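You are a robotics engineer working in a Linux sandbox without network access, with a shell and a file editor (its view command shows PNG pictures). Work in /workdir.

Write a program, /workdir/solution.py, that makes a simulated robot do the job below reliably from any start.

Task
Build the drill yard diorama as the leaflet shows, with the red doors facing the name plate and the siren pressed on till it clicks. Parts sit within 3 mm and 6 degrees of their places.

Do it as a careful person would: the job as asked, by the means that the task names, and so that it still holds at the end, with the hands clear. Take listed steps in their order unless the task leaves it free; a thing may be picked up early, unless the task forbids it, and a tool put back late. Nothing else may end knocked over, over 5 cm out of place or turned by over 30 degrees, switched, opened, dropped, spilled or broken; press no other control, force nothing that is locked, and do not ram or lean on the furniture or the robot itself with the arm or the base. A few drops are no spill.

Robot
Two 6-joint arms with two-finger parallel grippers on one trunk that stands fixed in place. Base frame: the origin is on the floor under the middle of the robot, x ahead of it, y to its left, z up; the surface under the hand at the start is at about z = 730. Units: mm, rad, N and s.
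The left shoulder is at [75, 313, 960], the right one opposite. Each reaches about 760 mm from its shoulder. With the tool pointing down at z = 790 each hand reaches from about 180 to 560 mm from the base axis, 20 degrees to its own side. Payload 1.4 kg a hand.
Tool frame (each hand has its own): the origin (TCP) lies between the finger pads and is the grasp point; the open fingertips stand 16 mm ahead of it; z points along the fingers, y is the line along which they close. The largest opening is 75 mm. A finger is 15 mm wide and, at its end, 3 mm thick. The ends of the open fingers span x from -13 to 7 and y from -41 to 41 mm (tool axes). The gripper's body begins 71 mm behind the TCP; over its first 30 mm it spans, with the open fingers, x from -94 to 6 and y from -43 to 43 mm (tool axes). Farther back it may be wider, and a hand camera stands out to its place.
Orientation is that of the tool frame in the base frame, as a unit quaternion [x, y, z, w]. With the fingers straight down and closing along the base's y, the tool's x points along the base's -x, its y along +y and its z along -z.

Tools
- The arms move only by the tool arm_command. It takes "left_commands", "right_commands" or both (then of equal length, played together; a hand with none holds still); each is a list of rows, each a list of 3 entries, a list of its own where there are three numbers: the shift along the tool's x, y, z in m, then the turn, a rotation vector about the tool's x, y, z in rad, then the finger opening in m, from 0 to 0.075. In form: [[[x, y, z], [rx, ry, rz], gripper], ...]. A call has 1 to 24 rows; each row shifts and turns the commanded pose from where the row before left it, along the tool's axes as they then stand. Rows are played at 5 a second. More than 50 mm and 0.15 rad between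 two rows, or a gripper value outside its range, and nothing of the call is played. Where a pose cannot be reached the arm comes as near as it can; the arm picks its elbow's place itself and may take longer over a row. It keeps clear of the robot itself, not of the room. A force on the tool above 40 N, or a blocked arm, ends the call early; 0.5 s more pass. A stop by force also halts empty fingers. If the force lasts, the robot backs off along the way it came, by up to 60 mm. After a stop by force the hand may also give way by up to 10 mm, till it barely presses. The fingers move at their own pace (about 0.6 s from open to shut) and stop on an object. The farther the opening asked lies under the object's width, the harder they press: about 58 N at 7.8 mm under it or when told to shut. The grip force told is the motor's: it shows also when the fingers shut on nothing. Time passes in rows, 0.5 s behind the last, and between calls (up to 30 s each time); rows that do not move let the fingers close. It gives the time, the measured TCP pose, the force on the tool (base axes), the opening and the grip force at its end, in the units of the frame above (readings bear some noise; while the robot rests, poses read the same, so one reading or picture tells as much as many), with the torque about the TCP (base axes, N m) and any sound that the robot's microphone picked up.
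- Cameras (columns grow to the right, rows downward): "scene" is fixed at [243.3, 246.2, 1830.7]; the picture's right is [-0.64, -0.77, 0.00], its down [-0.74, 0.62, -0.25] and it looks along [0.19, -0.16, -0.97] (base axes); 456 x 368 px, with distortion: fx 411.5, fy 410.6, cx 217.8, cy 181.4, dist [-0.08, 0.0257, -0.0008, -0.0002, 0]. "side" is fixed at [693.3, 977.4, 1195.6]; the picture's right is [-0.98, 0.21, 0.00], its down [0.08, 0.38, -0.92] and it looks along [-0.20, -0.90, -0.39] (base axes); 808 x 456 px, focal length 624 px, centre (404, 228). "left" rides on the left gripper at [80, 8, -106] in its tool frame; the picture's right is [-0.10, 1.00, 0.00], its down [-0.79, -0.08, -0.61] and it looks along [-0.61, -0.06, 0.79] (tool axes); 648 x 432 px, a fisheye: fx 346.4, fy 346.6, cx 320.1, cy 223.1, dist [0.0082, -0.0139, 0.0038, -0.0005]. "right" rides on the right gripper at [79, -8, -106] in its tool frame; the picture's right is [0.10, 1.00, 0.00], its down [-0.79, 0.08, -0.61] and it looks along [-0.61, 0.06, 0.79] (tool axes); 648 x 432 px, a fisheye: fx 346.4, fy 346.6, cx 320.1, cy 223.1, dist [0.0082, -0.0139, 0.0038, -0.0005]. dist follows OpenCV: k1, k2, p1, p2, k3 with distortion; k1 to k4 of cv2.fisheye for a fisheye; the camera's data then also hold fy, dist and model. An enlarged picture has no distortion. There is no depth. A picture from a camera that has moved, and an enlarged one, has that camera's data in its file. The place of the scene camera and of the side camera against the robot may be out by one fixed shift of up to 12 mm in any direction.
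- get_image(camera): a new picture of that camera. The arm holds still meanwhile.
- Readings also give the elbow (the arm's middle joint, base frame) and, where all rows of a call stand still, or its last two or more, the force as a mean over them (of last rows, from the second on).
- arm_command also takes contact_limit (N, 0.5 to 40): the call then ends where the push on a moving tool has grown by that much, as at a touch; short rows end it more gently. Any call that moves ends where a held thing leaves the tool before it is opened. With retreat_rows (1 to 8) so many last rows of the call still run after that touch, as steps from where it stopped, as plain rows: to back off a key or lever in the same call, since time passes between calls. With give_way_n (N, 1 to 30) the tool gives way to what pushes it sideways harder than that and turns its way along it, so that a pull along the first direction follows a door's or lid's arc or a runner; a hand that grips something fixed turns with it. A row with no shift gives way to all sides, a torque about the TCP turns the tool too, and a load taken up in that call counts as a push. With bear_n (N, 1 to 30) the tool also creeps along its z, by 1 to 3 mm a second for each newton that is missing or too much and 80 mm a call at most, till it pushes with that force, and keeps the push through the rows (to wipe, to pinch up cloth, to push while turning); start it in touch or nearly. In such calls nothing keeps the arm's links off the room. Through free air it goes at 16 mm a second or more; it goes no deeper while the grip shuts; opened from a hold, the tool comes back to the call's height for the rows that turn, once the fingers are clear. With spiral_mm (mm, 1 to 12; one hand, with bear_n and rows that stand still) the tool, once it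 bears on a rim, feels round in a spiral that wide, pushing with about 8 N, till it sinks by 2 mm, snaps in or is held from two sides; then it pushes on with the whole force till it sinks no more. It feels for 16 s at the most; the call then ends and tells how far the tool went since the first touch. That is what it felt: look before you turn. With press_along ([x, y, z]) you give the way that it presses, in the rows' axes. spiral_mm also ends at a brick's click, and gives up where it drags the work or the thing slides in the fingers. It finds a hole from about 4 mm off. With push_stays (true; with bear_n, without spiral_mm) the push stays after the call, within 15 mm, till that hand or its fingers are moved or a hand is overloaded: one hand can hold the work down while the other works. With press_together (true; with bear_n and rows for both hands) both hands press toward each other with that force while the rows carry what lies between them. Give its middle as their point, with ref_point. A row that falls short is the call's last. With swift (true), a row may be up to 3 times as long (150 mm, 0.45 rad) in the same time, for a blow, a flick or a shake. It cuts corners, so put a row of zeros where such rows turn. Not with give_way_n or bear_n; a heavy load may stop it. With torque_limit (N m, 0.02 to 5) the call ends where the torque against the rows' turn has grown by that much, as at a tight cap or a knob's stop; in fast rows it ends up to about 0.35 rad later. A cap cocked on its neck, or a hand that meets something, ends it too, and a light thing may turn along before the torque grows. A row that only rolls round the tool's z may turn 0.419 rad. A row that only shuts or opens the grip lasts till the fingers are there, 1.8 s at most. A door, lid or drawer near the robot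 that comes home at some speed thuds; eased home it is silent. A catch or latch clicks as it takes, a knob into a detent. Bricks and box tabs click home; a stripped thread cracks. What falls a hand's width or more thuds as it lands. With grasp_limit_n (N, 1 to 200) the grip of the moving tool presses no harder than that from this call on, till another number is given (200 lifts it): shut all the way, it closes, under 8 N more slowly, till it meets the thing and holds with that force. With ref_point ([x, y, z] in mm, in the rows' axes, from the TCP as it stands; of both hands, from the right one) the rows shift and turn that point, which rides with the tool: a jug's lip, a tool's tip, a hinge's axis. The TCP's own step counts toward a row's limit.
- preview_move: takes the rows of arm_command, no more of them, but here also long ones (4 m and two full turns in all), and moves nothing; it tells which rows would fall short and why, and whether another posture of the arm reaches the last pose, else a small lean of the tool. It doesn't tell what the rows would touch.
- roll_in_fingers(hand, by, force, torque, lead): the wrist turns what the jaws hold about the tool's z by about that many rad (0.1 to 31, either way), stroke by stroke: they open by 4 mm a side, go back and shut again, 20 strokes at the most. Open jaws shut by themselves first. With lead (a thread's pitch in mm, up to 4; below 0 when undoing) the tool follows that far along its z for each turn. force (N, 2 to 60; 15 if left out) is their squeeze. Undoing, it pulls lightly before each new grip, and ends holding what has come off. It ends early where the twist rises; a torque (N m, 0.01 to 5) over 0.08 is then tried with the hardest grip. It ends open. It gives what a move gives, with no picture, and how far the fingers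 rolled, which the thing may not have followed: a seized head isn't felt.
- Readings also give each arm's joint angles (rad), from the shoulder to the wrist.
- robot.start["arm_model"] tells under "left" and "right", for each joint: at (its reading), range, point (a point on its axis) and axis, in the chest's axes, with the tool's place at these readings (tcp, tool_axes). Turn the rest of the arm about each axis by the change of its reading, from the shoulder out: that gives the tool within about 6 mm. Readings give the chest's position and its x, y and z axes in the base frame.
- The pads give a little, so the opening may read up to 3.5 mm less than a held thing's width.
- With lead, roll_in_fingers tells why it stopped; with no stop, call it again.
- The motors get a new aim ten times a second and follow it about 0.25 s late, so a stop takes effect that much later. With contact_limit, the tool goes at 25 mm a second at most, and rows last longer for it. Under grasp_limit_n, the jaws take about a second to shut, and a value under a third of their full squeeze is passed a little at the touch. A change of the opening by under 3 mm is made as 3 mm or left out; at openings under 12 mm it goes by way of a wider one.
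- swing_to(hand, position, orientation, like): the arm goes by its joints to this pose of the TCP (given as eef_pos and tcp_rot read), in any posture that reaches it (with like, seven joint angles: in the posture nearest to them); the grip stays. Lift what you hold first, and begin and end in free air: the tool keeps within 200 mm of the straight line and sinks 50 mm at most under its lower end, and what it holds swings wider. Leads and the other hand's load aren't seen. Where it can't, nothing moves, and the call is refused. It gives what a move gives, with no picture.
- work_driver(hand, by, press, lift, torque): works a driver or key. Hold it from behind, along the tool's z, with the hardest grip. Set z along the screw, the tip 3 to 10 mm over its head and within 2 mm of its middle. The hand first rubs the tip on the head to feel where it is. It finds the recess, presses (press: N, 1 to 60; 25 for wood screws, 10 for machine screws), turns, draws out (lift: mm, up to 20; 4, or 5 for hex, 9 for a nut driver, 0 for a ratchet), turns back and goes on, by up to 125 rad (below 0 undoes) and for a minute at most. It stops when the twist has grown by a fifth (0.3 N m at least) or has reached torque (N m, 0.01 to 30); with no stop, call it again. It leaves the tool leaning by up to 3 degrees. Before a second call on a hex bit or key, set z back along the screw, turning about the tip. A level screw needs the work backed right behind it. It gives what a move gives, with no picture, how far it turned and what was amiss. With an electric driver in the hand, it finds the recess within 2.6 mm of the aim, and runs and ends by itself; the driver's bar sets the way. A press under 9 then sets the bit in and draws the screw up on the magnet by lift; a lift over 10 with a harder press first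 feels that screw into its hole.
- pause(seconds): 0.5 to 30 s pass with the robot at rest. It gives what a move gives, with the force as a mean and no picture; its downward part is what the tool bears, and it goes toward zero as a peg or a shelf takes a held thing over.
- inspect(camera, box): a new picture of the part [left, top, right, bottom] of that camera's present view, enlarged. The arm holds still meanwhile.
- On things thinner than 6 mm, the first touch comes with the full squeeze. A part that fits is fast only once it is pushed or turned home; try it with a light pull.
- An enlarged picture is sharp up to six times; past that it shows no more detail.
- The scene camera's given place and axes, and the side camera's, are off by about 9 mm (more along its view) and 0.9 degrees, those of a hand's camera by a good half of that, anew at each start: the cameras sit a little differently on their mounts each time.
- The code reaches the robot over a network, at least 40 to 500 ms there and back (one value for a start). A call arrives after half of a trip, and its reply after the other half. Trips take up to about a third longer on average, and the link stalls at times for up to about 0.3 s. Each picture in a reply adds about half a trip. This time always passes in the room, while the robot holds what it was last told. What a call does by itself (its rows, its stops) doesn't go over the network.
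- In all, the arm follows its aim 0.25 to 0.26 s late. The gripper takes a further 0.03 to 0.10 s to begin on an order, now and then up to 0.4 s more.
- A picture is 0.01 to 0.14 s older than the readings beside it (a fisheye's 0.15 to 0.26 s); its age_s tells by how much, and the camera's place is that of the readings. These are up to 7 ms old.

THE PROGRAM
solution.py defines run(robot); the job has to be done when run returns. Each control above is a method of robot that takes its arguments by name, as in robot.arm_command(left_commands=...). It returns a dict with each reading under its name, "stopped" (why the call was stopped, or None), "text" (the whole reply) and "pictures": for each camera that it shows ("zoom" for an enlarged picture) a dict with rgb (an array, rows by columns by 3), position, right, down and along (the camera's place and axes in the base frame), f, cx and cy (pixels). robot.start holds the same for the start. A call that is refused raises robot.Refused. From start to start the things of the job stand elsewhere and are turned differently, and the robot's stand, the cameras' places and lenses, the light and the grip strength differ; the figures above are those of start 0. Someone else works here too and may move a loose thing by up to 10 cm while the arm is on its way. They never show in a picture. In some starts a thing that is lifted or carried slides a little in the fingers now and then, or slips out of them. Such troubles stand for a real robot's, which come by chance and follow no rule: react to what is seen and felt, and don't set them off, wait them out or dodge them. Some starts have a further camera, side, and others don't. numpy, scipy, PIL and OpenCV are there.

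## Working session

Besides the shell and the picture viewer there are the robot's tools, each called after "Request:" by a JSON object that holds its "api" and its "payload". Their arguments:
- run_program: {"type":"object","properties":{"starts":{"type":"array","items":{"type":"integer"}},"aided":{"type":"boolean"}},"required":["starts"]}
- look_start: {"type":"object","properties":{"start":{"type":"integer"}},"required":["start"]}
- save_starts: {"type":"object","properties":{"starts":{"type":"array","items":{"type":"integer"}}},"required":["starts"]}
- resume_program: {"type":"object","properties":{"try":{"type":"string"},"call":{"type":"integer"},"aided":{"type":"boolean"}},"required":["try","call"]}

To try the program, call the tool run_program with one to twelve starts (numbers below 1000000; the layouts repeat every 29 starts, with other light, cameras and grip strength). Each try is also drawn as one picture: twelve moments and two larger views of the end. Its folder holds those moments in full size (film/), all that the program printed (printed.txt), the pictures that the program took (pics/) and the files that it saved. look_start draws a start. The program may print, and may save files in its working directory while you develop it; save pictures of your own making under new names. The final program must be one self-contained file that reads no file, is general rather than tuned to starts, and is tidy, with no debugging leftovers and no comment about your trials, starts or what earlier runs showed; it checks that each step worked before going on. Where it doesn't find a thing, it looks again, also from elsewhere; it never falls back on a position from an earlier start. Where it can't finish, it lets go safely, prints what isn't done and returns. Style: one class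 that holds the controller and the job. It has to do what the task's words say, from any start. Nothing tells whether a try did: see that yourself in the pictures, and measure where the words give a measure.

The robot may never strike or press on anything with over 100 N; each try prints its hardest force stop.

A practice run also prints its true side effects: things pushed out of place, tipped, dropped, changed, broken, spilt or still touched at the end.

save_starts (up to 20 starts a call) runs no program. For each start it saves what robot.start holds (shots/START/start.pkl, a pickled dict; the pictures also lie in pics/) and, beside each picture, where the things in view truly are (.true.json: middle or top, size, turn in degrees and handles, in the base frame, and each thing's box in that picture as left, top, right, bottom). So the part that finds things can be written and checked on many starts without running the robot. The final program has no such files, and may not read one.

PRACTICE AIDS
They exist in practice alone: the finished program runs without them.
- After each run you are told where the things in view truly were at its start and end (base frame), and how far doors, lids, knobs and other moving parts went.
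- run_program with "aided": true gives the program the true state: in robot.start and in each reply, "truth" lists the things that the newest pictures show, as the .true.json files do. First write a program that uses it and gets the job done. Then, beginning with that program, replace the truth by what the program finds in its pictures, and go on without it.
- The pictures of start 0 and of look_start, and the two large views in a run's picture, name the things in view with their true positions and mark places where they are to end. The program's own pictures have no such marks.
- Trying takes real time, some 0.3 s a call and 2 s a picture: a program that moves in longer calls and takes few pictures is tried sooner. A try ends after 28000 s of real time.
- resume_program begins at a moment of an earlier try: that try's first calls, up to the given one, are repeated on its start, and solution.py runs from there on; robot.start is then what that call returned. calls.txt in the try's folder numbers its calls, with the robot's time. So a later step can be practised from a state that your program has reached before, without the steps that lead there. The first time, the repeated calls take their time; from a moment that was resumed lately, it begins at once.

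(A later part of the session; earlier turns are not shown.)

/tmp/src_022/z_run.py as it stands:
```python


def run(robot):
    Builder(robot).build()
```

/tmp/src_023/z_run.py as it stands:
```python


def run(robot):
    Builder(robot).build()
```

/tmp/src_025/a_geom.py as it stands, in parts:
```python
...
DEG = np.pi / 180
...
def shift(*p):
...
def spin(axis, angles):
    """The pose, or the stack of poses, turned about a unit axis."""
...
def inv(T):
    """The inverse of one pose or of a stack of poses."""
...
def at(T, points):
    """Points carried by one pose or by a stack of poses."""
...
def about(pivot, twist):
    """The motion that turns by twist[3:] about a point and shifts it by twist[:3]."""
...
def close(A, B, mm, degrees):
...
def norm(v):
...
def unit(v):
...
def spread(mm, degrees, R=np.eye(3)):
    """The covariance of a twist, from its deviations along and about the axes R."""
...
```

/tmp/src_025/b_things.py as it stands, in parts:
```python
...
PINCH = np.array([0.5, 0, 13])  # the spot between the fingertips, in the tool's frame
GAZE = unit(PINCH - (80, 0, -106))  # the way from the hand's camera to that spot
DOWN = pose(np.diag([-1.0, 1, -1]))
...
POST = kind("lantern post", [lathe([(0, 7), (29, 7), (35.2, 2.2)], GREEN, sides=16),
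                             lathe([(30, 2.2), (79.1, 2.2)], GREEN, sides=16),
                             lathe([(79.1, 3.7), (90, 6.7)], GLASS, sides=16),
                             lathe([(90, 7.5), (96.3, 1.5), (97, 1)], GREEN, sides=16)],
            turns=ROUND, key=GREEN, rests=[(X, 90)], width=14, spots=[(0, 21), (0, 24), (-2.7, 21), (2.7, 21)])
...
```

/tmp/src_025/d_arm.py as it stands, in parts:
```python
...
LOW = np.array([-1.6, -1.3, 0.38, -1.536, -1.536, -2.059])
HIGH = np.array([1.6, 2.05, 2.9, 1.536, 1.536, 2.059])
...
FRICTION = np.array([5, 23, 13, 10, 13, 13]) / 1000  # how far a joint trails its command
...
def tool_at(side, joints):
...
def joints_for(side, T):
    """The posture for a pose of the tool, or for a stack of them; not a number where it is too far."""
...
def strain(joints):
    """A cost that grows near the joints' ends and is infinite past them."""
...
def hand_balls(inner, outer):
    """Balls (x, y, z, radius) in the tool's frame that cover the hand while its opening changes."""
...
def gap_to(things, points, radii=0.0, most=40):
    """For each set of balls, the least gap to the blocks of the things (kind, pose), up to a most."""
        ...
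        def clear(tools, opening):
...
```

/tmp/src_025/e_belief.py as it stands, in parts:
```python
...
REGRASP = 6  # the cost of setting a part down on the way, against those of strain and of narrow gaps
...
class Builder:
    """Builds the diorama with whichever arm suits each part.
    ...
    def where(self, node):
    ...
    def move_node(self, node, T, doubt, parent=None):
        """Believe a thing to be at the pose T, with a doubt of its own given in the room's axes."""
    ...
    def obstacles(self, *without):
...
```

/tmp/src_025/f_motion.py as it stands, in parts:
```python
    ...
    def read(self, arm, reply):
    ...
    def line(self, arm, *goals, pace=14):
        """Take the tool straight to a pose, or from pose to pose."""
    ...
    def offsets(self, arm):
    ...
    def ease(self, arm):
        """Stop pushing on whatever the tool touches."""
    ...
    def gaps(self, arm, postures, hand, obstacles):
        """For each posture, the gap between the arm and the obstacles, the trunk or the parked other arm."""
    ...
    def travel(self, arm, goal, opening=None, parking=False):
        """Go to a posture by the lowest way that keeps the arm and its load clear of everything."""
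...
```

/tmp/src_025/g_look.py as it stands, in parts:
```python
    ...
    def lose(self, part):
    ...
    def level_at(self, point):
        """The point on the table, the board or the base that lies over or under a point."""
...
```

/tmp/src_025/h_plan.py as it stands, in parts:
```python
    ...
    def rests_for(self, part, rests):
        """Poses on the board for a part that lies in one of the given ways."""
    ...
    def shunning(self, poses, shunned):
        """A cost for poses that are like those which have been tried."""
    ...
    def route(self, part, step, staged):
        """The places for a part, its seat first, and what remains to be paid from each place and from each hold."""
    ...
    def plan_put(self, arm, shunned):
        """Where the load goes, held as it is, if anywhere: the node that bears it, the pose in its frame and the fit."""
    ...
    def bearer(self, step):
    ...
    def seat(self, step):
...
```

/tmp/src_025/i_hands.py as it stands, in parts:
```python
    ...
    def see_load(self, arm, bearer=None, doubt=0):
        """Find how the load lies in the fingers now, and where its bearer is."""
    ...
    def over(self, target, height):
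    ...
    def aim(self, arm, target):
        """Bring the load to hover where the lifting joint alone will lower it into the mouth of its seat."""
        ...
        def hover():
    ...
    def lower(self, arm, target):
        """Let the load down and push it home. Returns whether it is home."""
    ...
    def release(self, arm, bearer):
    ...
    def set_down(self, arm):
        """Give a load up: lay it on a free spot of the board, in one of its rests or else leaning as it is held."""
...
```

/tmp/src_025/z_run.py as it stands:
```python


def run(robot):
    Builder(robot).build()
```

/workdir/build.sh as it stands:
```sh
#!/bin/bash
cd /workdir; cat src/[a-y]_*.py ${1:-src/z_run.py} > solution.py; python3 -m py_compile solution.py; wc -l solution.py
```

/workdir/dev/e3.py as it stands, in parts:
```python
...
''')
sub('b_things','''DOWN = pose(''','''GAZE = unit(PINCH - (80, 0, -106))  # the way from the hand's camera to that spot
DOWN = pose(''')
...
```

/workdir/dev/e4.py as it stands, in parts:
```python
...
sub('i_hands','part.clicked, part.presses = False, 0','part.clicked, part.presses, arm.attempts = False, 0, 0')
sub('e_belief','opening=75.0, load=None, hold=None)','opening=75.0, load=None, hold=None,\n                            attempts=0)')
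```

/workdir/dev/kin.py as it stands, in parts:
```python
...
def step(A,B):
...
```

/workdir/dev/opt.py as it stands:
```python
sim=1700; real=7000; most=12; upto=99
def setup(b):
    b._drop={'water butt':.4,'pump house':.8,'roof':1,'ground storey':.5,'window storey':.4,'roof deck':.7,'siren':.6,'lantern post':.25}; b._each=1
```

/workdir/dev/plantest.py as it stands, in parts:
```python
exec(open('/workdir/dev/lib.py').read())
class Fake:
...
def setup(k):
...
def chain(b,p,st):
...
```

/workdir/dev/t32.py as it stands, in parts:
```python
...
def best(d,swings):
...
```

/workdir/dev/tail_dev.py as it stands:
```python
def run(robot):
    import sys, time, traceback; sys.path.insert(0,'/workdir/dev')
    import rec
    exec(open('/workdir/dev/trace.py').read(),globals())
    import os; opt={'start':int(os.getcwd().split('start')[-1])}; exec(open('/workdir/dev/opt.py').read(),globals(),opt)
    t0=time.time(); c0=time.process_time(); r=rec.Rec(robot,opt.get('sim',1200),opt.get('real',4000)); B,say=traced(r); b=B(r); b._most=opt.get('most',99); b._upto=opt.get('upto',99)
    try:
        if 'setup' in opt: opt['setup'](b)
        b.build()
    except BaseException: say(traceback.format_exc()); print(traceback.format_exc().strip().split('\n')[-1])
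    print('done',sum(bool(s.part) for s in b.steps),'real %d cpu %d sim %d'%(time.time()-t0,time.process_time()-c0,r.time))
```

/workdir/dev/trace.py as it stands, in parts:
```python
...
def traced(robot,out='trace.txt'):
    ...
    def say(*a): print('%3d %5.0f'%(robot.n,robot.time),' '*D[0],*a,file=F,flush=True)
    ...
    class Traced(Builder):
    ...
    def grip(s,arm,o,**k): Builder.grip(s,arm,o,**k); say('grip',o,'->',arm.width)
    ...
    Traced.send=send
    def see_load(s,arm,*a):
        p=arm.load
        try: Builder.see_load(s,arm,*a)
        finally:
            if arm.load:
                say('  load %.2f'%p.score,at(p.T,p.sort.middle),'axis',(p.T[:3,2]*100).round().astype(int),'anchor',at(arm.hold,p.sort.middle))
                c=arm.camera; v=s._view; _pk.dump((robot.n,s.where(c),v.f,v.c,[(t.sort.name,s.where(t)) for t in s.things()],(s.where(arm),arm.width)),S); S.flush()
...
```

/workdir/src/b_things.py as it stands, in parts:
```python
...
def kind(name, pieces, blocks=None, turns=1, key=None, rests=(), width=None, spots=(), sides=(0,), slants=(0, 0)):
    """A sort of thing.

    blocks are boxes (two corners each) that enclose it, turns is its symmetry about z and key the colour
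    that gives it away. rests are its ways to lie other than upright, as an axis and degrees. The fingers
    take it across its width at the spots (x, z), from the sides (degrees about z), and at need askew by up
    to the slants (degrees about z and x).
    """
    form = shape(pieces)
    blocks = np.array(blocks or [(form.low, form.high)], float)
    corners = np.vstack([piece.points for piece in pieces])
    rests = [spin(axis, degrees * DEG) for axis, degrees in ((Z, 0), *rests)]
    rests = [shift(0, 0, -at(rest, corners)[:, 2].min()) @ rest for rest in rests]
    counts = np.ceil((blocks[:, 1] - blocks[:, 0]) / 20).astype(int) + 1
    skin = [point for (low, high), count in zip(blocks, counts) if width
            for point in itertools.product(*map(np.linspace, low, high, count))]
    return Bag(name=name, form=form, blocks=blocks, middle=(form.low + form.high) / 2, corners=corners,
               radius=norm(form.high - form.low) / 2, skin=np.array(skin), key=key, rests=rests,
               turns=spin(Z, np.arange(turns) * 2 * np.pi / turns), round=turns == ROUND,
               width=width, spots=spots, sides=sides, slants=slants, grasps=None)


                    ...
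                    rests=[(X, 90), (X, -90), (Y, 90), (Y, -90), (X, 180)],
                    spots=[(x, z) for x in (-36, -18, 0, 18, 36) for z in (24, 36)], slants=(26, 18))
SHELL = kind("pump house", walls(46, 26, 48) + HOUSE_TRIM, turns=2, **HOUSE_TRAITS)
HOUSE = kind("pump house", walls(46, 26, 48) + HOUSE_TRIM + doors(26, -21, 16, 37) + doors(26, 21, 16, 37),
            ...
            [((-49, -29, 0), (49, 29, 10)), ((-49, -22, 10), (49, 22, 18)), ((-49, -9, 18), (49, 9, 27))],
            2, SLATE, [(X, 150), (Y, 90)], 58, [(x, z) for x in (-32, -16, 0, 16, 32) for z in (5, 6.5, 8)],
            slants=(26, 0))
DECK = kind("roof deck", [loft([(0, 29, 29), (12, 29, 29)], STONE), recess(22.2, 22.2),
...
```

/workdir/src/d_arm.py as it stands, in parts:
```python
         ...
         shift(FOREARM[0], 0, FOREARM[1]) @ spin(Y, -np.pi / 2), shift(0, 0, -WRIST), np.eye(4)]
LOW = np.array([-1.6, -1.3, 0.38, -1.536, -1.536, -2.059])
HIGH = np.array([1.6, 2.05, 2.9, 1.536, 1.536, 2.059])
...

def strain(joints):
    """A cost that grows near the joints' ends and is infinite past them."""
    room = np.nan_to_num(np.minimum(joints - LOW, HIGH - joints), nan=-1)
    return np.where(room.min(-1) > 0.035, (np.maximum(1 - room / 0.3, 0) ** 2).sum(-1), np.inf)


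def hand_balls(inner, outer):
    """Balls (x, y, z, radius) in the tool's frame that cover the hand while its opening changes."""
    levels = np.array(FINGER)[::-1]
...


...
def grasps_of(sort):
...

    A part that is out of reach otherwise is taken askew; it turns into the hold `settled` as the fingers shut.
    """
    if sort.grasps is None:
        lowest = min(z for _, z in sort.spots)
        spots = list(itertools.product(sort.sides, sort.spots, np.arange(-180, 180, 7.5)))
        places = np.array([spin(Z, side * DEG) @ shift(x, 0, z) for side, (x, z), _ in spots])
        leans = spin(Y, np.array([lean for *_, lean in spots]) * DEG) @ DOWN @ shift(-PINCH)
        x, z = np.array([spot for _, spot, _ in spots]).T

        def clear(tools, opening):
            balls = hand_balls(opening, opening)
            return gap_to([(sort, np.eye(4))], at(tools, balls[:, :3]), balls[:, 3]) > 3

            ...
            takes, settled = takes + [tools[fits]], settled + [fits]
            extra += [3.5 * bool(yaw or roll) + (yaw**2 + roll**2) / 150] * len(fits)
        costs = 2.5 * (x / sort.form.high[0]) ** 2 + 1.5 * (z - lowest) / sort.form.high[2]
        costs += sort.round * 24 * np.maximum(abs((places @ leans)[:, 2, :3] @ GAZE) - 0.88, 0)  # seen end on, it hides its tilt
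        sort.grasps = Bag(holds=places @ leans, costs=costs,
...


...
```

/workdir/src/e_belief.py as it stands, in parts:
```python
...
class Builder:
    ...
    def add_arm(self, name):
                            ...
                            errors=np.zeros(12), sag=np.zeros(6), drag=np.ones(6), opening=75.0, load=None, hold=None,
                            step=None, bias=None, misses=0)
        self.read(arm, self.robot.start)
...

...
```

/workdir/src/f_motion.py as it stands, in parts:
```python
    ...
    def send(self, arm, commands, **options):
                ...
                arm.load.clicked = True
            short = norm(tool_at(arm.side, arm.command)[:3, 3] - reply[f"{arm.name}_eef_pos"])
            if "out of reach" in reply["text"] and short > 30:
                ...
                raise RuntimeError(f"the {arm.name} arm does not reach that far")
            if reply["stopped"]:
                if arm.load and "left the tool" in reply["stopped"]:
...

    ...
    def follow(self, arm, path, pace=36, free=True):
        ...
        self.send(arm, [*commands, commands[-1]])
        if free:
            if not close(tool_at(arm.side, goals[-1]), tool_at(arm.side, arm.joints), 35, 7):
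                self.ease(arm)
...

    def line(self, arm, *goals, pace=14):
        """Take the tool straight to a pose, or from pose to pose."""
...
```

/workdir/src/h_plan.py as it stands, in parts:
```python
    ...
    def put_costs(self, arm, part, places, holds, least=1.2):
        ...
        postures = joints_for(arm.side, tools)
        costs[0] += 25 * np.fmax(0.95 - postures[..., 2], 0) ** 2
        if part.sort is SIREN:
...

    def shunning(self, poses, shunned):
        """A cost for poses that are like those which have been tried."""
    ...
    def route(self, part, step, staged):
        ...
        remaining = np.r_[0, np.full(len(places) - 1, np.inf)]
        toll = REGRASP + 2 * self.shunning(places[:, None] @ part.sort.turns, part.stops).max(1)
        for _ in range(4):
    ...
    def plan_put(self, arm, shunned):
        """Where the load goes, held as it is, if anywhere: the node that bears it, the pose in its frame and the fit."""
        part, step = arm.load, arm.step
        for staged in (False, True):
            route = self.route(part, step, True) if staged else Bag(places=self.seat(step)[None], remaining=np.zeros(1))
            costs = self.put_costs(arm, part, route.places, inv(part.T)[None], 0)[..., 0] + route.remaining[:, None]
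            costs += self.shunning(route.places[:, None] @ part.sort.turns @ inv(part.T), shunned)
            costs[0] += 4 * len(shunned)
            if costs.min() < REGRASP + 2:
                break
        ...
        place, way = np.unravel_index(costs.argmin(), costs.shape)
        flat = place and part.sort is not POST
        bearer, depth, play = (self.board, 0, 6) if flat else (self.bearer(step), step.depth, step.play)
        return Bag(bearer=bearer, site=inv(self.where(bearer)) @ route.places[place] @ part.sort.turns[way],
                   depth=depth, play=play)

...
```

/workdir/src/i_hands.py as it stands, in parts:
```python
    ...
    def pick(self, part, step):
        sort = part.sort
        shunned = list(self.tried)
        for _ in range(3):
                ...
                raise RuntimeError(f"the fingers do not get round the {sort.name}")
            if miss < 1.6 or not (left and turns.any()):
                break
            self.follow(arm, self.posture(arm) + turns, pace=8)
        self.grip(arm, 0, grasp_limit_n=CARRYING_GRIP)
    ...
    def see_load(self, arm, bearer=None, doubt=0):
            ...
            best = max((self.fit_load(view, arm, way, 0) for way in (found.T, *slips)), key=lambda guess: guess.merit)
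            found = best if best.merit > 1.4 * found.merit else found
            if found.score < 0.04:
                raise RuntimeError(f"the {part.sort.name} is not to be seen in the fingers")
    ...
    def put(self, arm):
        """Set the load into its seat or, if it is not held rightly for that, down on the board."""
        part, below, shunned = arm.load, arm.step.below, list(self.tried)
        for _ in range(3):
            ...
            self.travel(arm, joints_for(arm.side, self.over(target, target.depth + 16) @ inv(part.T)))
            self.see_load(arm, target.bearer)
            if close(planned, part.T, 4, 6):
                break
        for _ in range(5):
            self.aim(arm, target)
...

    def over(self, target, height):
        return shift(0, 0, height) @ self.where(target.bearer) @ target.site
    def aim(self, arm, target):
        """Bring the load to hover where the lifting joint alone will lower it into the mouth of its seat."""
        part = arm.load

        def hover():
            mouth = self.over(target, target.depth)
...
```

```bash
cd /workdir; cat > /tmp/e.py <<'E'
import sys; sys.path.insert(0,'/workdir/dev'); from ed import *
# nearly straight arm
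cut('d_arm','def strain(joints):','def hand_balls','''def strain(joints):
    """A cost that grows near the joints' ends and is infinite past them. A nearly straight arm steers badly."""
    room = np.nan_to_num(np.minimum(joints - LOW, HIGH - joints), nan=-1)
    costs = (np.maximum(1 - room / 0.3, 0) ** 2).sum(-1) + 40 * np.fmax(0.85 - joints[..., 2], 0) ** 2
    return np.where((room.min(-1) > 0.035) & (joints[..., 2] > 0.55), costs, np.inf)


''')
sub('d_arm','LOW = np.array([-1.6, -1.3, 0.38,','LOW = np.array([-1.6, -1.3, 0.44,')
sub('h_plan','costs[0] += 25 * np.fmax(0.95','costs[0] += 15 * np.fmax(0.95')
# command adrift
cut('f_motion','''            short = norm(tool_at(arm.side, arm.command)''','''            if reply["stopped"]:''','''            if "out of reach" in reply["text"]:  # the controller has moved the commanded pose, and does not tell where to
                arm.adrift = True
                if norm(tool_at(arm.side, arm.command)[:3, 3] - reply[f"{arm.name}_eef_pos"]) > 30:
                    arm.command = arm.joints + arm.sag
                    raise RuntimeError(f"the {arm.name} arm does not reach that far")
''')
cut('f_motion','''        if free:
''','''    def line(''','''        if not free:
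            return
        missed, arrived = goals[-1] - arm.joints, close(tool_at(arm.side, goals[-1]), tool_at(arm.side, arm.joints), 35, 7)
        if arm.adrift or not arrived and norm(arm.force) < 4:
            arm.command, arm.adrift, missed = arm.command - missed, False, 0
        if not arrived:
            self.ease(arm)
            raise RuntimeError(f"the {arm.name} arm is held back")
        most = np.interp(arm.joints[2], (0.5, 1), (0.05, 0.02))  # the straighter the arm, the more its joints may miss
        arm.sag = np.clip(arm.sag + 0.45 * np.clip(missed, -most, most) * abs(senses[-1]), -2 * most, 2 * most)
        arm.drag = np.clip(arm.drag + 0.12 * np.clip(missed, -0.02, 0.02) * senses[-1] / FRICTION, 0.5, 1.7)

''')
sub('e_belief','step=None, bias=None, misses=0)','step=None, bias=None, misses=0, adrift=False)')
# grasps
sub('b_things','''    take it across its width at the spots (x, z), from the sides (degrees about z), and at need askew by up
    to the slants (degrees about z and x).''','''    take it across its width at the spots (x, z and perhaps a roll about x), from the sides (degrees about z),
    and at need askew by up to the slants (degrees about z and x).''')
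sub('b_things','''spots=[(x, z) for x in (-36, -18, 0, 18, 36) for z in (24, 36)], slants=(26, 18))''','''spots=[(x, z) for x in (-36, -18, 0, 18, 36) for z in (24, 36)]
                    + [(x, 38, roll) for x in (-18, 18) for roll in (-90, 90)], slants=(26, 18))''')
sub('b_things','''for z in (5, 6.5, 8)],
            slants=(26, 0))''','''for z in (5, 6.5, 8)],
            slants=(26, 24))''')
cut('d_arm','''        lowest = min(z for''','''        def clear(''','''        spots = list(itertools.product(sort.sides, sort.spots, np.arange(-180, 180, 7.5)))
        places = np.array([spin(Z, side * DEG) @ about(sort.middle, np.r_[0, 0, 0, X * sum(roll) * DEG]) @ shift(x, 0, z)
                           for side, (x, z, *roll), _ in spots])
        leans = spin(Y, np.array([lean for *_, lean in spots]) * DEG) @ DOWN @ shift(-PINCH)
        x, z = np.array([spot[:2] for _, spot, _ in spots]).T
        lowest = z.min()

''')
sub('d_arm','A part that is out of reach otherwise is taken askew; it turns into the hold `settled` as the fingers shut.','A part that is out of reach otherwise is taken askew, which gives about the hold `settled`.')
sub('d_arm','extra += [3.5 * bool(yaw or roll) + (yaw**2 + roll**2) / 150]','extra += [3.5 * bool(yaw) + 7 * bool(roll) + (yaw**2 + roll**2) / 150]')
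sub('d_arm','costs += sort.round * 24 * np.maximum(','costs += sort.round * 36 * np.maximum(')
# stations
cut('h_plan','''        sort = part.sort
        if sort is POST:''','''    def shunning''','''        sort, upright = part.sort, self.where(part)[2, 2] > 0.9 and not part.parent.side
        rests = [T for T in sort.rests if T[2, 2] > 0.9 and sort is not POST or abs(T[2, 2]) < 0.1 and not upright]
        return [self.seat(step) for step in self.steps if sort is step.sort is POST and not step.part] + self.rests_for(part, rests)

''')
sub('h_plan','toll = REGRASP + 2 * self.shunning(','toll = REGRASP + 2 * (places[:, 2, 2] < 0.5) + 2 * self.shunning(')
sub('h_plan','''            costs[0] += 4 * len(shunned)
''','''            costs[0] += 4 * len(shunned) + 2 * REGRASP * askew
''')
sub('h_plan','''        part, step = arm.load, arm.step
        for staged''','''        part, step = arm.load, arm.step
        askew = abs(part.T[1, 2]) > 0.17  # held by its edges, it would give way when pushed home
        for staged''')
sub('h_plan','flat = place and part.sort is not POST','flat = place and (part.sort is not POST or route.places[place][2, 2] < 0.5)')
# put
cut('i_hands','''        part, below, shunned = arm.load''','''    def over(''','''        part, below, shunned, target = arm.load, arm.step.below, list(self.tried), None
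        for _ in range(7 if part.sort is POST else 5):
            if not target or not close(target.hold, part.T, 4, 6):
                target = len(shunned) < 3 and (not below or below.part) and self.plan_put(arm, shunned)
                if not target:
                    return self.set_down(arm)
                self.tried = shunned + [self.over(target, 0) @ inv(part.T)]
                self.travel(arm, joints_for(arm.side, self.over(target, target.depth + 16) @ inv(part.T)))
                self.see_load(arm, target.bearer)
            elif self.aim(arm, target) and self.lower(arm, target):
                return self.release(arm, target.bearer)
        raise RuntimeError(f"the {part.sort.name} does not go into its place")

''')
sub('h_plan','depth=depth, play=play)','depth=depth, play=play, hold=arm.hold)')
sub('i_hands','if not target or not close(target.hold, part.T, 4, 6):','if not target or not close(target.hold, arm.hold, 4, 6):')
sub('i_hands','''into the mouth of its seat."""''','''into the mouth of its seat.

        Returns whether it still lies in the fingers as the target was planned for.
        """''')
sub('i_hands','''            self.see_load(arm, target.bearer)
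            goal, way = hover()''','''            self.see_load(arm, target.bearer)
            if not close(target.hold, arm.hold, 4, 6):
                return False
            goal, way = hover()''')
sub('i_hands','''or not (left and turns.any()):
                return
''','''or not (left and turns.any()):
                return True
''')
sub('i_hands','''            found = best if best.merit > 1.4 * found.merit else found
''','''            end_on = part.sort.round * max(abs(GAZE @ arm.hold[:3, 2]) - 0.85, 0)
            found = best if best.merit > (1.4 + 4 * end_on) * found.merit else found
''')
E
python3 /tmp/e.py; ./build.sh dev/tail_dev.py; (python3 dev/plantest.py 0 1 2 3 4 5 6 7 8 9 10 11 12 13 14 > /tmp/p1.txt 2>&1 & python3 dev/plantest.py 15 16 17 18 19 20 21 22 23 24 25 26 27 28 > /tmp/p2.txt 2>&1; wait); cat /tmp/p1.txt /tmp/p2.txt | python3 -c "
import sys,re
for l in sys.stdin:
    P=l.split('|'); print(P[0],'|'.join(p for p in P[1:] if p.count(',')>1+p.count('(') or '*' in p or 'FAIL' in p or '<' in p)[:230].strip(), l.split()[-1])"
```

```text
2017 solution.py
0   hous <l 65mm tilt48 z766: 7,42,-38d 3s> L*2,1 L0,0 19s
1   butt R0,0(0,0) R0,3(37,52) |hous R0,0 L0,0 26s
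2    3s
3   hous <r 65mm tilt48 z783: 10,-41,38d 3s> R*2,1 |roof R1,1 L2,1 14s
4   hous R0,0 R0,0 |stor L*0,0 |sire L0,0(4,4) L1,4(40,45) 44s
5   hous R1,1 R0,0 26s
6   hous L*3,0 4s
7    15s
8   butt R0,0(0,0) R0,3(37,52) |hous R*1,1 10s
9   hous R0,0 L0,0 |sire <l 20mm tilt19 z744: -18,-6,0d 5s> L1,1 26s
10   stor L0,0 L0,0 11s
11   hous R0,0 R0,0 16s
12    2s
13   butt R0,0(0,0) R1,3(37,52) 9s
14   hous L3,0 L0,0 |roof R2,2 L1,1 17s
15    4s
16    2s
17   hous R*0,0 4s
18    2s
19    2s
20   hous R*1,2 L0,0 19s
21   hous R*0,0 |stor R*2,1 |sire R1,0 L1,1 21s
22    3s
23    3s
24    3s
25   roof L*2,1 4s
26   hous R*1,1 2s
27    3s
28   hous L*1,1 6s
```

```bash
cd /workdir; cat > dev/t47.py <<'E'
exec(open('/workdir/dev/plantest.py').read().split("if __name__")[0])
import resource
j,i=int(sys.argv[1]),int(sys.argv[2])
for k in map(int,sys.argv[3:]):
    b=setup(k); rng=np.random.default_rng(k); t0=time.time()
    for p,st in list(zip(b.parts,b.steps))[:j]: b.move_node(p,b.seat(st),spread(1,1),b.bearer(st)); st.part=p
    p,st=b.parts[j],b.steps[j]; a,c=b.where(p)[:3,3],b.seat(st)[:3,3]; r=p.sort.rests[i]
    for _ in range(200):
        q=b.level_at(a+(c-a)*rng.random()+rng.normal(size=3)*40); T=shift(q)@spin(Z,rng.random()*6.3)@shift(-at(r,p.sort.middle)*(1,1,0))@r
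        if gap_to(b.obstacles(p),at(T,p.sort.corners)[None]+Z*1.5)[0]>0.5: break
    b.move_node(p,T,spread(1,1),b.board)
    print(p.sort.name,k,q.astype(int),chain(b,p,st)[:150],'%ds %dMB'%(time.time()-t0,resource.getrusage(0).ru_maxrss/1000),flush=True)
E
(python3 dev/t47.py 1 1 1 2 5 7 9 12 > /tmp/p1.txt 2>&1 & (python3 dev/t47.py 2 1 1 2 5 7 9 12; python3 dev/t47.py 9 1 1 2 5 7 9 12) > /tmp/p2.txt 2>&1; wait); cat /tmp/p1.txt /tmp/p2.txt
```

```text
pump house 1 [534  16 739]  R*1,0(44,45) L1,0(52,37) 30s 413MB
pump house 2 [522 -49 739]  R0,1(30,59) L0,0(7,7) R1,0(52,37) 35s 413MB
pump house 5 [471 -39 761]  R0,1(37,52) L1,1(37,52) 22s 413MB
pump house 7 [636  10 739]  R0,0(45,45) R1,1(59,29) 17s 413MB
pump house 9 [567 -67 739]  L1,0(52,37) L1,0(52,37) 22s 413MB
pump house 12 [557 -23 739]  L0,0(45,45) L1,0(45,45) L0,0 41s 413MB
roof 1 [355 -25 752]  L1,6 R1,2(52,37) 12s 180MB
roof 2 [401 -79 739]  R*1,1 R0,2(45,45) 9s 180MB
roof 5 [400 -41 753]  R1,1 R1,2(37,52) 9s 185MB
roof 7 [487  -5 753]  L*3,1 L0,0(14,14) L0,2(37,52) 11s 185MB
roof 9 [439  73 761]  <l 40mm tilt19 z788: -5,22,-27d 8s> R2,6 L0,2(37,52) 18s 186MB
roof 12 [264 -60 739]  R*1,1 R0,2(37,52) 7s 186MB
lantern post 1 [465 -95 739]  R1,0(7,7) R2,4(37,52) 8s 235MB
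lantern post 2 [ 413 -110  739]  R0,0(7,7) R2,4(37,52) 8s 236MB
lantern post 5 [ 389 -156  739]  <l 20mm tilt19 z751: 6,-18,1d 9s> R1,4(37,52) 10s 239MB
lantern post 7 [ 528 -145  739]  R0,0(0,0) R1,4(37,52) 8s 241MB
lantern post 9 [393 -98 739]  R4,1(45,45) 4s 244MB
lantern post 12 [ 509 -184  739]  R0,0(0,0) R1,4(37,52) 9s 246MB
```

```bash
cd /workdir; python3 - <<'E'
p='dev/trace.py'; s=open(p).read()
s=s.replace("    def see_load(s,arm,*a):","""    put0=Traced.put
    def put(s,arm):
        p=arm.load; hz=getattr(s,'_toss',{}).get(p.sort.name,0)
        if hz and not getattr(p,'tossed',0):
            p.tossed=1
            if _rng.random()<hz:
                T=s.where(p); hand=np.r_[hand_balls(arm.width,75),np.pad(at(p.T,p.sort.skin),((0,0),(0,1)))]
                for i in range(400):
                    axis=T[:3,0]*_rng.choice([-1,1]) if p.sort.name in('pump house','roof') else unit(_rng.normal(size=3)*(1,1,0))
                    c=at(T,p.sort.middle); q=c+(s.seat(arm.step)[:3,3]-c)*_rng.random()*(1,1,0)+_rng.normal(size=3)*(25,25,0); q[2]=739+p.sort.radius*.7+_rng.uniform(15,45)
                    U=shift(q-c)@about(c,np.r_[0,0,0,axis*_rng.uniform(55,80)*DEG])@T; j=joints_for(arm.side,U@inv(p.T))
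                    if strain(j-s.offsets(arm))<1.5 and s.gaps(arm,j[None],hand,s.obstacles(p))[0]>12:
                        Builder.travel(s,arm,j); say('TEST TOSS',p.sort.name,q); s.lose(p); s.grip(arm,75); s._bad=getattr(s,'_bad',0)-1; raise RuntimeError('test: tossed')
        return put0(s,arm)
    Traced.put=put
    def see_load(s,arm,*a):""",1)
open(p,'w').write(s)
E
cat > dev/opt.py <<'E'
sim=1900; real=7000; most=14; upto=99
def setup(b):
    if start<180: b._drop={'water butt':.4,'pump house':.8,'roof':1,'ground storey':.5,'window storey':.4,'roof deck':.7,'siren':.6,'lantern post':.4}; b._each=1
    else: b._toss={'water butt':.5,'pump house':1,'roof':1,'ground storey':.5,'window storey':.3,'roof deck':.6,'siren':.5,'lantern post':.3}
E
./build.sh dev/tail_dev.py
```

```text
2017 solution.py
```

Request:
{"api": "run_program", "payload": {"starts": [170,171,173,174,181,186], "aided": true}}

```text
start 170: the program ran to its end; ended at 0 s after 0 calls; force stops 0; side effects: none; picture: runs/026_start170/film.png
truly, at the start (base frame, mm): tower ground storey middle [333.0, 312.0, 768.0], turned 25.0 degrees; tower window storey middle [634.0, 278.0, 766.0], turned -125.0 degrees; tower window storey middle [473.0, 303.0, 768.0], turned 151.0 degrees; tower roof deck middle [355.0, 471.0, 754.0], turned 63.0 degrees; model pump house middle [440.0, -296.0, 764.0], turned -158.0 degrees; pump house roof middle [464.0, -95.0, 752.0], turned 84.0 degrees; model water butt middle [399.0, -160.0, 758.0], turned 85.0 degrees; model lantern post middle [492.0, -217.0, 787.0], turned -90.0 degrees; model lantern post middle [552.0, -217.0, 787.0], turned -90.0 degrees; model siren middle [349.0, -103.0, 748.0], turned 115.0 degrees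; diorama base middle [462.0, 103.0, 750.0], turned -90.0 degrees; diorama project board middle [462.0, 103.0, 739.0], turned -90.0 degrees
truly, at the end (base frame, mm): tower ground storey middle [333.0, 312.0, 768.0], turned 25.0 degrees; tower window storey middle [634.0, 278.0, 766.0], turned -125.0 degrees; tower window storey middle [473.0, 303.0, 768.0], turned 151.0 degrees; tower roof deck middle [355.0, 471.0, 754.0], turned 63.0 degrees; model pump house middle [440.0, -296.0, 764.0], turned -158.0 degrees; pump house roof middle [464.0, -95.0, 752.0], turned 84.0 degrees; model water butt middle [399.0, -160.0, 758.0], turned 85.0 degrees; model lantern post middle [492.0, -217.0, 787.0], turned -90.0 degrees; model lantern post middle [552.0, -217.0, 787.0], turned -90.0 degrees; model siren middle [349.0, -103.0, 748.0], turned 115.0 degrees; diorama base middle [462.0, 103.0, 750.0], turned -90.0 degrees; diorama project board middle [462.0, 103.0, 739.0], turned -90.0 degrees
NameError: name 'start' is not defined
done 0 real 0 cpu 0 sim 0

start 171: the program ran to its end; ended at 0 s after 0 calls; force stops 0; side effects: none; picture: runs/026_start171/film.png
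truly, at the start (base frame, mm): tower ground storey middle [289.0, 288.0, 766.0], turned -93.0 degrees; tower window storey middle [541.0, 506.0, 765.0], turned -150.0 degrees; tower window storey middle [580.0, 103.0, 768.0], turned 18.0 degrees; tower roof deck middle [386.0, 447.0, 754.0], turned 76.0 degrees; model pump house middle [630.0, -166.0, 766.0], turned -113.0 degrees; pump house roof middle [459.0, -134.0, 752.0], turned 151.0 degrees; model water butt middle [308.0, -200.0, 758.0], turned 179.0 degrees; model lantern post middle [492.0, -217.0, 787.0], turned -90.0 degrees; model lantern post middle [552.0, -217.0, 787.0], turned -90.0 degrees; model siren middle [310.0, -64.0, 748.0], turned 34.0 degrees; diorama base middle [462.0, 103.0, 750.0], turned -90.0 degrees; diorama project board middle [462.0, 103.0, 739.0], turned -90.0 degrees
truly, at the end (base frame, mm): tower ground storey middle [289.0, 288.0, 766.0], turned -93.0 degrees; tower window storey middle [541.0, 506.0, 765.0], turned -150.0 degrees; tower window storey middle [580.0, 103.0, 768.0], turned 18.0 degrees; tower roof deck middle [386.0, 447.0, 754.0], turned 76.0 degrees; model pump house middle [630.0, -166.0, 766.0], turned -113.0 degrees; pump house roof middle [459.0, -134.0, 752.0], turned 151.0 degrees; model water butt middle [308.0, -200.0, 758.0], turned 179.0 degrees; model lantern post middle [492.0, -217.0, 787.0], turned -90.0 degrees; model lantern post middle [552.0, -217.0, 787.0], turned -90.0 degrees; model siren middle [310.0, -64.0, 748.0], turned 34.0 degrees; diorama base middle [462.0, 103.0, 750.0], turned -90.0 degrees; diorama project board middle [462.0, 103.0, 739.0], turned -90.0 degrees
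NameError: name 'start' is not defined
done 0 real 0 cpu 0 sim 0

start 173: the program ran to its end; ended at 0 s after 0 calls; force stops 0; side effects: none; picture: runs/026_start173/film.png
truly, at the start (base frame, mm): tower ground storey middle [412.0, 303.0, 768.0], turned -90.0 degrees; tower window storey middle [636.0, 338.0, 765.0], turned 177.0 degrees; tower window storey middle [621.0, 181.0, 768.0], turned -126.0 degrees; tower roof deck middle [319.0, 332.0, 754.0], turned -140.0 degrees; model pump house middle [644.0, -36.0, 763.0], turned -85.0 degrees; pump house roof middle [298.0, 12.0, 752.0], turned 106.0 degrees; model water butt middle [382.0, -215.0, 758.0], turned -168.0 degrees; model lantern post middle [492.0, -217.0, 787.0], turned -90.0 degrees; model lantern post middle [552.0, -217.0, 787.0], turned -90.0 degrees; model siren middle [314.0, -111.0, 748.0], turned 69.0 degrees; diorama base middle [462.0, 103.0, 750.0], turned -90.0 degrees; diorama project board middle [462.0, 103.0, 739.0], turned -90.0 degrees
truly, at the end (base frame, mm): tower ground storey middle [412.0, 303.0, 768.0], turned -90.0 degrees; tower window storey middle [636.0, 338.0, 765.0], turned 177.0 degrees; tower window storey middle [621.0, 181.0, 768.0], turned -126.0 degrees; tower roof deck middle [319.0, 332.0, 754.0], turned -140.0 degrees; model pump house middle [644.0, -36.0, 763.0], turned -85.0 degrees; pump house roof middle [298.0, 12.0, 752.0], turned 106.0 degrees; model water butt middle [382.0, -215.0, 758.0], turned -168.0 degrees; model lantern post middle [492.0, -217.0, 787.0], turned -90.0 degrees; model lantern post middle [552.0, -217.0, 787.0], turned -90.0 degrees; model siren middle [314.0, -111.0, 748.0], turned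 69.0 degrees; diorama base middle [462.0, 103.0, 750.0], turned -90.0 degrees; diorama project board middle [462.0, 103.0, 739.0], turned -90.0 degrees
NameError: name 'start' is not defined
done 0 real 0 cpu 0 sim 0

start 174: the program ran to its end; ended at 0 s after 0 calls; force stops 0; side effects: none; picture: runs/026_start174/film.png
truly, at the start (base frame, mm): tower ground storey middle [377.0, 228.0, 768.0], turned -3.0 degrees; tower window storey middle [572.0, 283.0, 768.0], turned 165.0 degrees; tower window storey middle [685.0, 310.0, 766.0], turned -157.0 degrees; tower roof deck middle [451.0, 475.0, 754.0], turned -131.0 degrees; model pump house middle [680.0, 145.0, 766.0], turned -108.0 degrees; pump house roof middle [350.0, -110.0, 752.0], turned -128.0 degrees; model water butt middle [408.0, -292.0, 749.0], turned -163.0 degrees; model lantern post middle [542.0, -217.0, 787.0], turned -90.0 degrees; model lantern post middle [602.0, -217.0, 787.0], turned -90.0 degrees; model siren middle [393.0, 14.0, 748.0], turned -132.0 degrees; diorama base middle [512.0, 103.0, 750.0], turned -90.0 degrees; diorama project board middle [512.0, 103.0, 739.0], turned -90.0 degrees
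truly, at the end (base frame, mm): tower ground storey middle [377.0, 228.0, 768.0], turned -3.0 degrees; tower window storey middle [572.0, 283.0, 768.0], turned 165.0 degrees; tower window storey middle [685.0, 310.0, 766.0], turned -157.0 degrees; tower roof deck middle [451.0, 475.0, 754.0], turned -131.0 degrees; model pump house middle [680.0, 145.0, 766.0], turned -108.0 degrees; pump house roof middle [350.0, -110.0, 752.0], turned -128.0 degrees; model water butt middle [408.0, -292.0, 749.0], turned -163.0 degrees; model lantern post middle [542.0, -217.0, 787.0], turned -90.0 degrees; model lantern post middle [602.0, -217.0, 787.0], turned -90.0 degrees; model siren middle [393.0, 14.0, 748.0], turned -132.0 degrees; diorama base middle [512.0, 103.0, 750.0], turned -90.0 degrees; diorama project board middle [512.0, 103.0, 739.0], turned -90.0 degrees
NameError: name 'start' is not defined
done 0 real 0 cpu 0 sim 0

start 181: the program ran to its end; ended at 0 s after 0 calls; force stops 0; side effects: none; picture: runs/026_start181/film.png
truly, at the start (base frame, mm): tower ground storey middle [387.0, 217.0, 768.0], turned 147.0 degrees; tower window storey middle [501.0, 391.0, 768.0], turned 156.0 degrees; tower window storey middle [601.0, 401.0, 768.0], turned 40.0 degrees; tower roof deck middle [409.0, 331.0, 754.0], turned 75.0 degrees; model pump house middle [659.0, -2.0, 767.0], turned -168.0 degrees; pump house roof middle [370.0, -27.0, 752.0], turned 173.0 degrees; model water butt middle [456.0, -316.0, 758.0], turned -107.0 degrees; model lantern post middle [542.0, -267.0, 787.0], turned -90.0 degrees; model lantern post middle [602.0, -267.0, 787.0], turned -90.0 degrees; model siren middle [403.0, -142.0, 748.0], turned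 -13.0 degrees; diorama base middle [512.0, 53.0, 750.0], turned -90.0 degrees; diorama project board middle [512.0, 53.0, 739.0], turned -90.0 degrees
truly, at the end (base frame, mm): tower ground storey middle [387.0, 217.0, 768.0], turned 147.0 degrees; tower window storey middle [501.0, 391.0, 768.0], turned 156.0 degrees; tower window storey middle [601.0, 401.0, 768.0], turned 40.0 degrees; tower roof deck middle [409.0, 331.0, 754.0], turned 75.0 degrees; model pump house middle [659.0, -2.0, 767.0], turned -168.0 degrees; pump house roof middle [370.0, -27.0, 752.0], turned 173.0 degrees; model water butt middle [456.0, -316.0, 758.0], turned -107.0 degrees; model lantern post middle [542.0, -267.0, 787.0], turned -90.0 degrees; model lantern post middle [602.0, -267.0, 787.0], turned -90.0 degrees; model siren middle [403.0, -142.0, 748.0], turned -13.0 degrees; diorama base middle [512.0, 53.0, 750.0], turned -90.0 degrees; diorama project board middle [512.0, 53.0, 739.0], turned -90.0 degrees
NameError: name 'start' is not defined
done 0 real 0 cpu 0 sim 0

start 186: the program ran to its end; ended at 0 s after 0 calls; force stops 0; side effects: none; picture: runs/026_start186/film.png
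truly, at the start (base frame, mm): tower ground storey middle [308.0, 255.0, 768.0], turned 89.0 degrees; tower window storey middle [543.0, 116.0, 768.0], turned -31.0 degrees; tower window storey middle [520.0, 421.0, 768.0], turned -169.0 degrees; tower roof deck middle [321.0, 370.0, 754.0], turned -59.0 degrees; model pump house middle [542.0, -79.0, 767.0], turned -85.0 degrees; pump house roof middle [243.0, -18.0, 751.0], turned 179.0 degrees; model water butt middle [328.0, -291.0, 758.0], turned -88.0 degrees; model lantern post middle [442.0, -267.0, 787.0], turned -90.0 degrees; model lantern post middle [502.0, -267.0, 787.0], turned -90.0 degrees; model siren middle [384.0, -171.0, 748.0], turned 28.0 degrees; diorama base middle [412.0, 53.0, 750.0], turned -90.0 degrees; diorama project board middle [412.0, 53.0, 739.0], turned -90.0 degrees
truly, at the end (base frame, mm): tower ground storey middle [308.0, 255.0, 768.0], turned 89.0 degrees; tower window storey middle [543.0, 116.0, 768.0], turned -31.0 degrees; tower window storey middle [520.0, 421.0, 768.0], turned -169.0 degrees; tower roof deck middle [321.0, 370.0, 754.0], turned -59.0 degrees; model pump house middle [542.0, -79.0, 767.0], turned -85.0 degrees; pump house roof middle [243.0, -18.0, 751.0], turned 179.0 degrees; model water butt middle [328.0, -291.0, 758.0], turned -88.0 degrees; model lantern post middle [442.0, -267.0, 787.0], turned -90.0 degrees; model lantern post middle [502.0, -267.0, 787.0], turned -90.0 degrees; model siren middle [384.0, -171.0, 748.0], turned 28.0 degrees; diorama base middle [412.0, 53.0, 750.0], turned -90.0 degrees; diorama project board middle [412.0, 53.0, 739.0], turned -90.0 degrees
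NameError: name 'start' is not defined
done 0 real 0 cpu 0 sim 0
```

```bash
cd /workdir; sed -i 's/^def setup(b):/def setup(b,start=start):/' dev/opt.py; python3 - <<'E'
opt={'start':181}; exec(open('/workdir/dev/opt.py').read(),globals(),opt)
class B: pass
b=B(); opt['setup'](b); print(b.__dict__)
E
rm -rf runs/026_*
```

```text
{'_toss': {'water butt': 0.5, 'pump house': 1, 'roof': 1, 'ground storey': 0.5, 'window storey': 0.3, 'roof deck': 0.6, 'siren': 0.5, 'lantern post': 0.3}}
```

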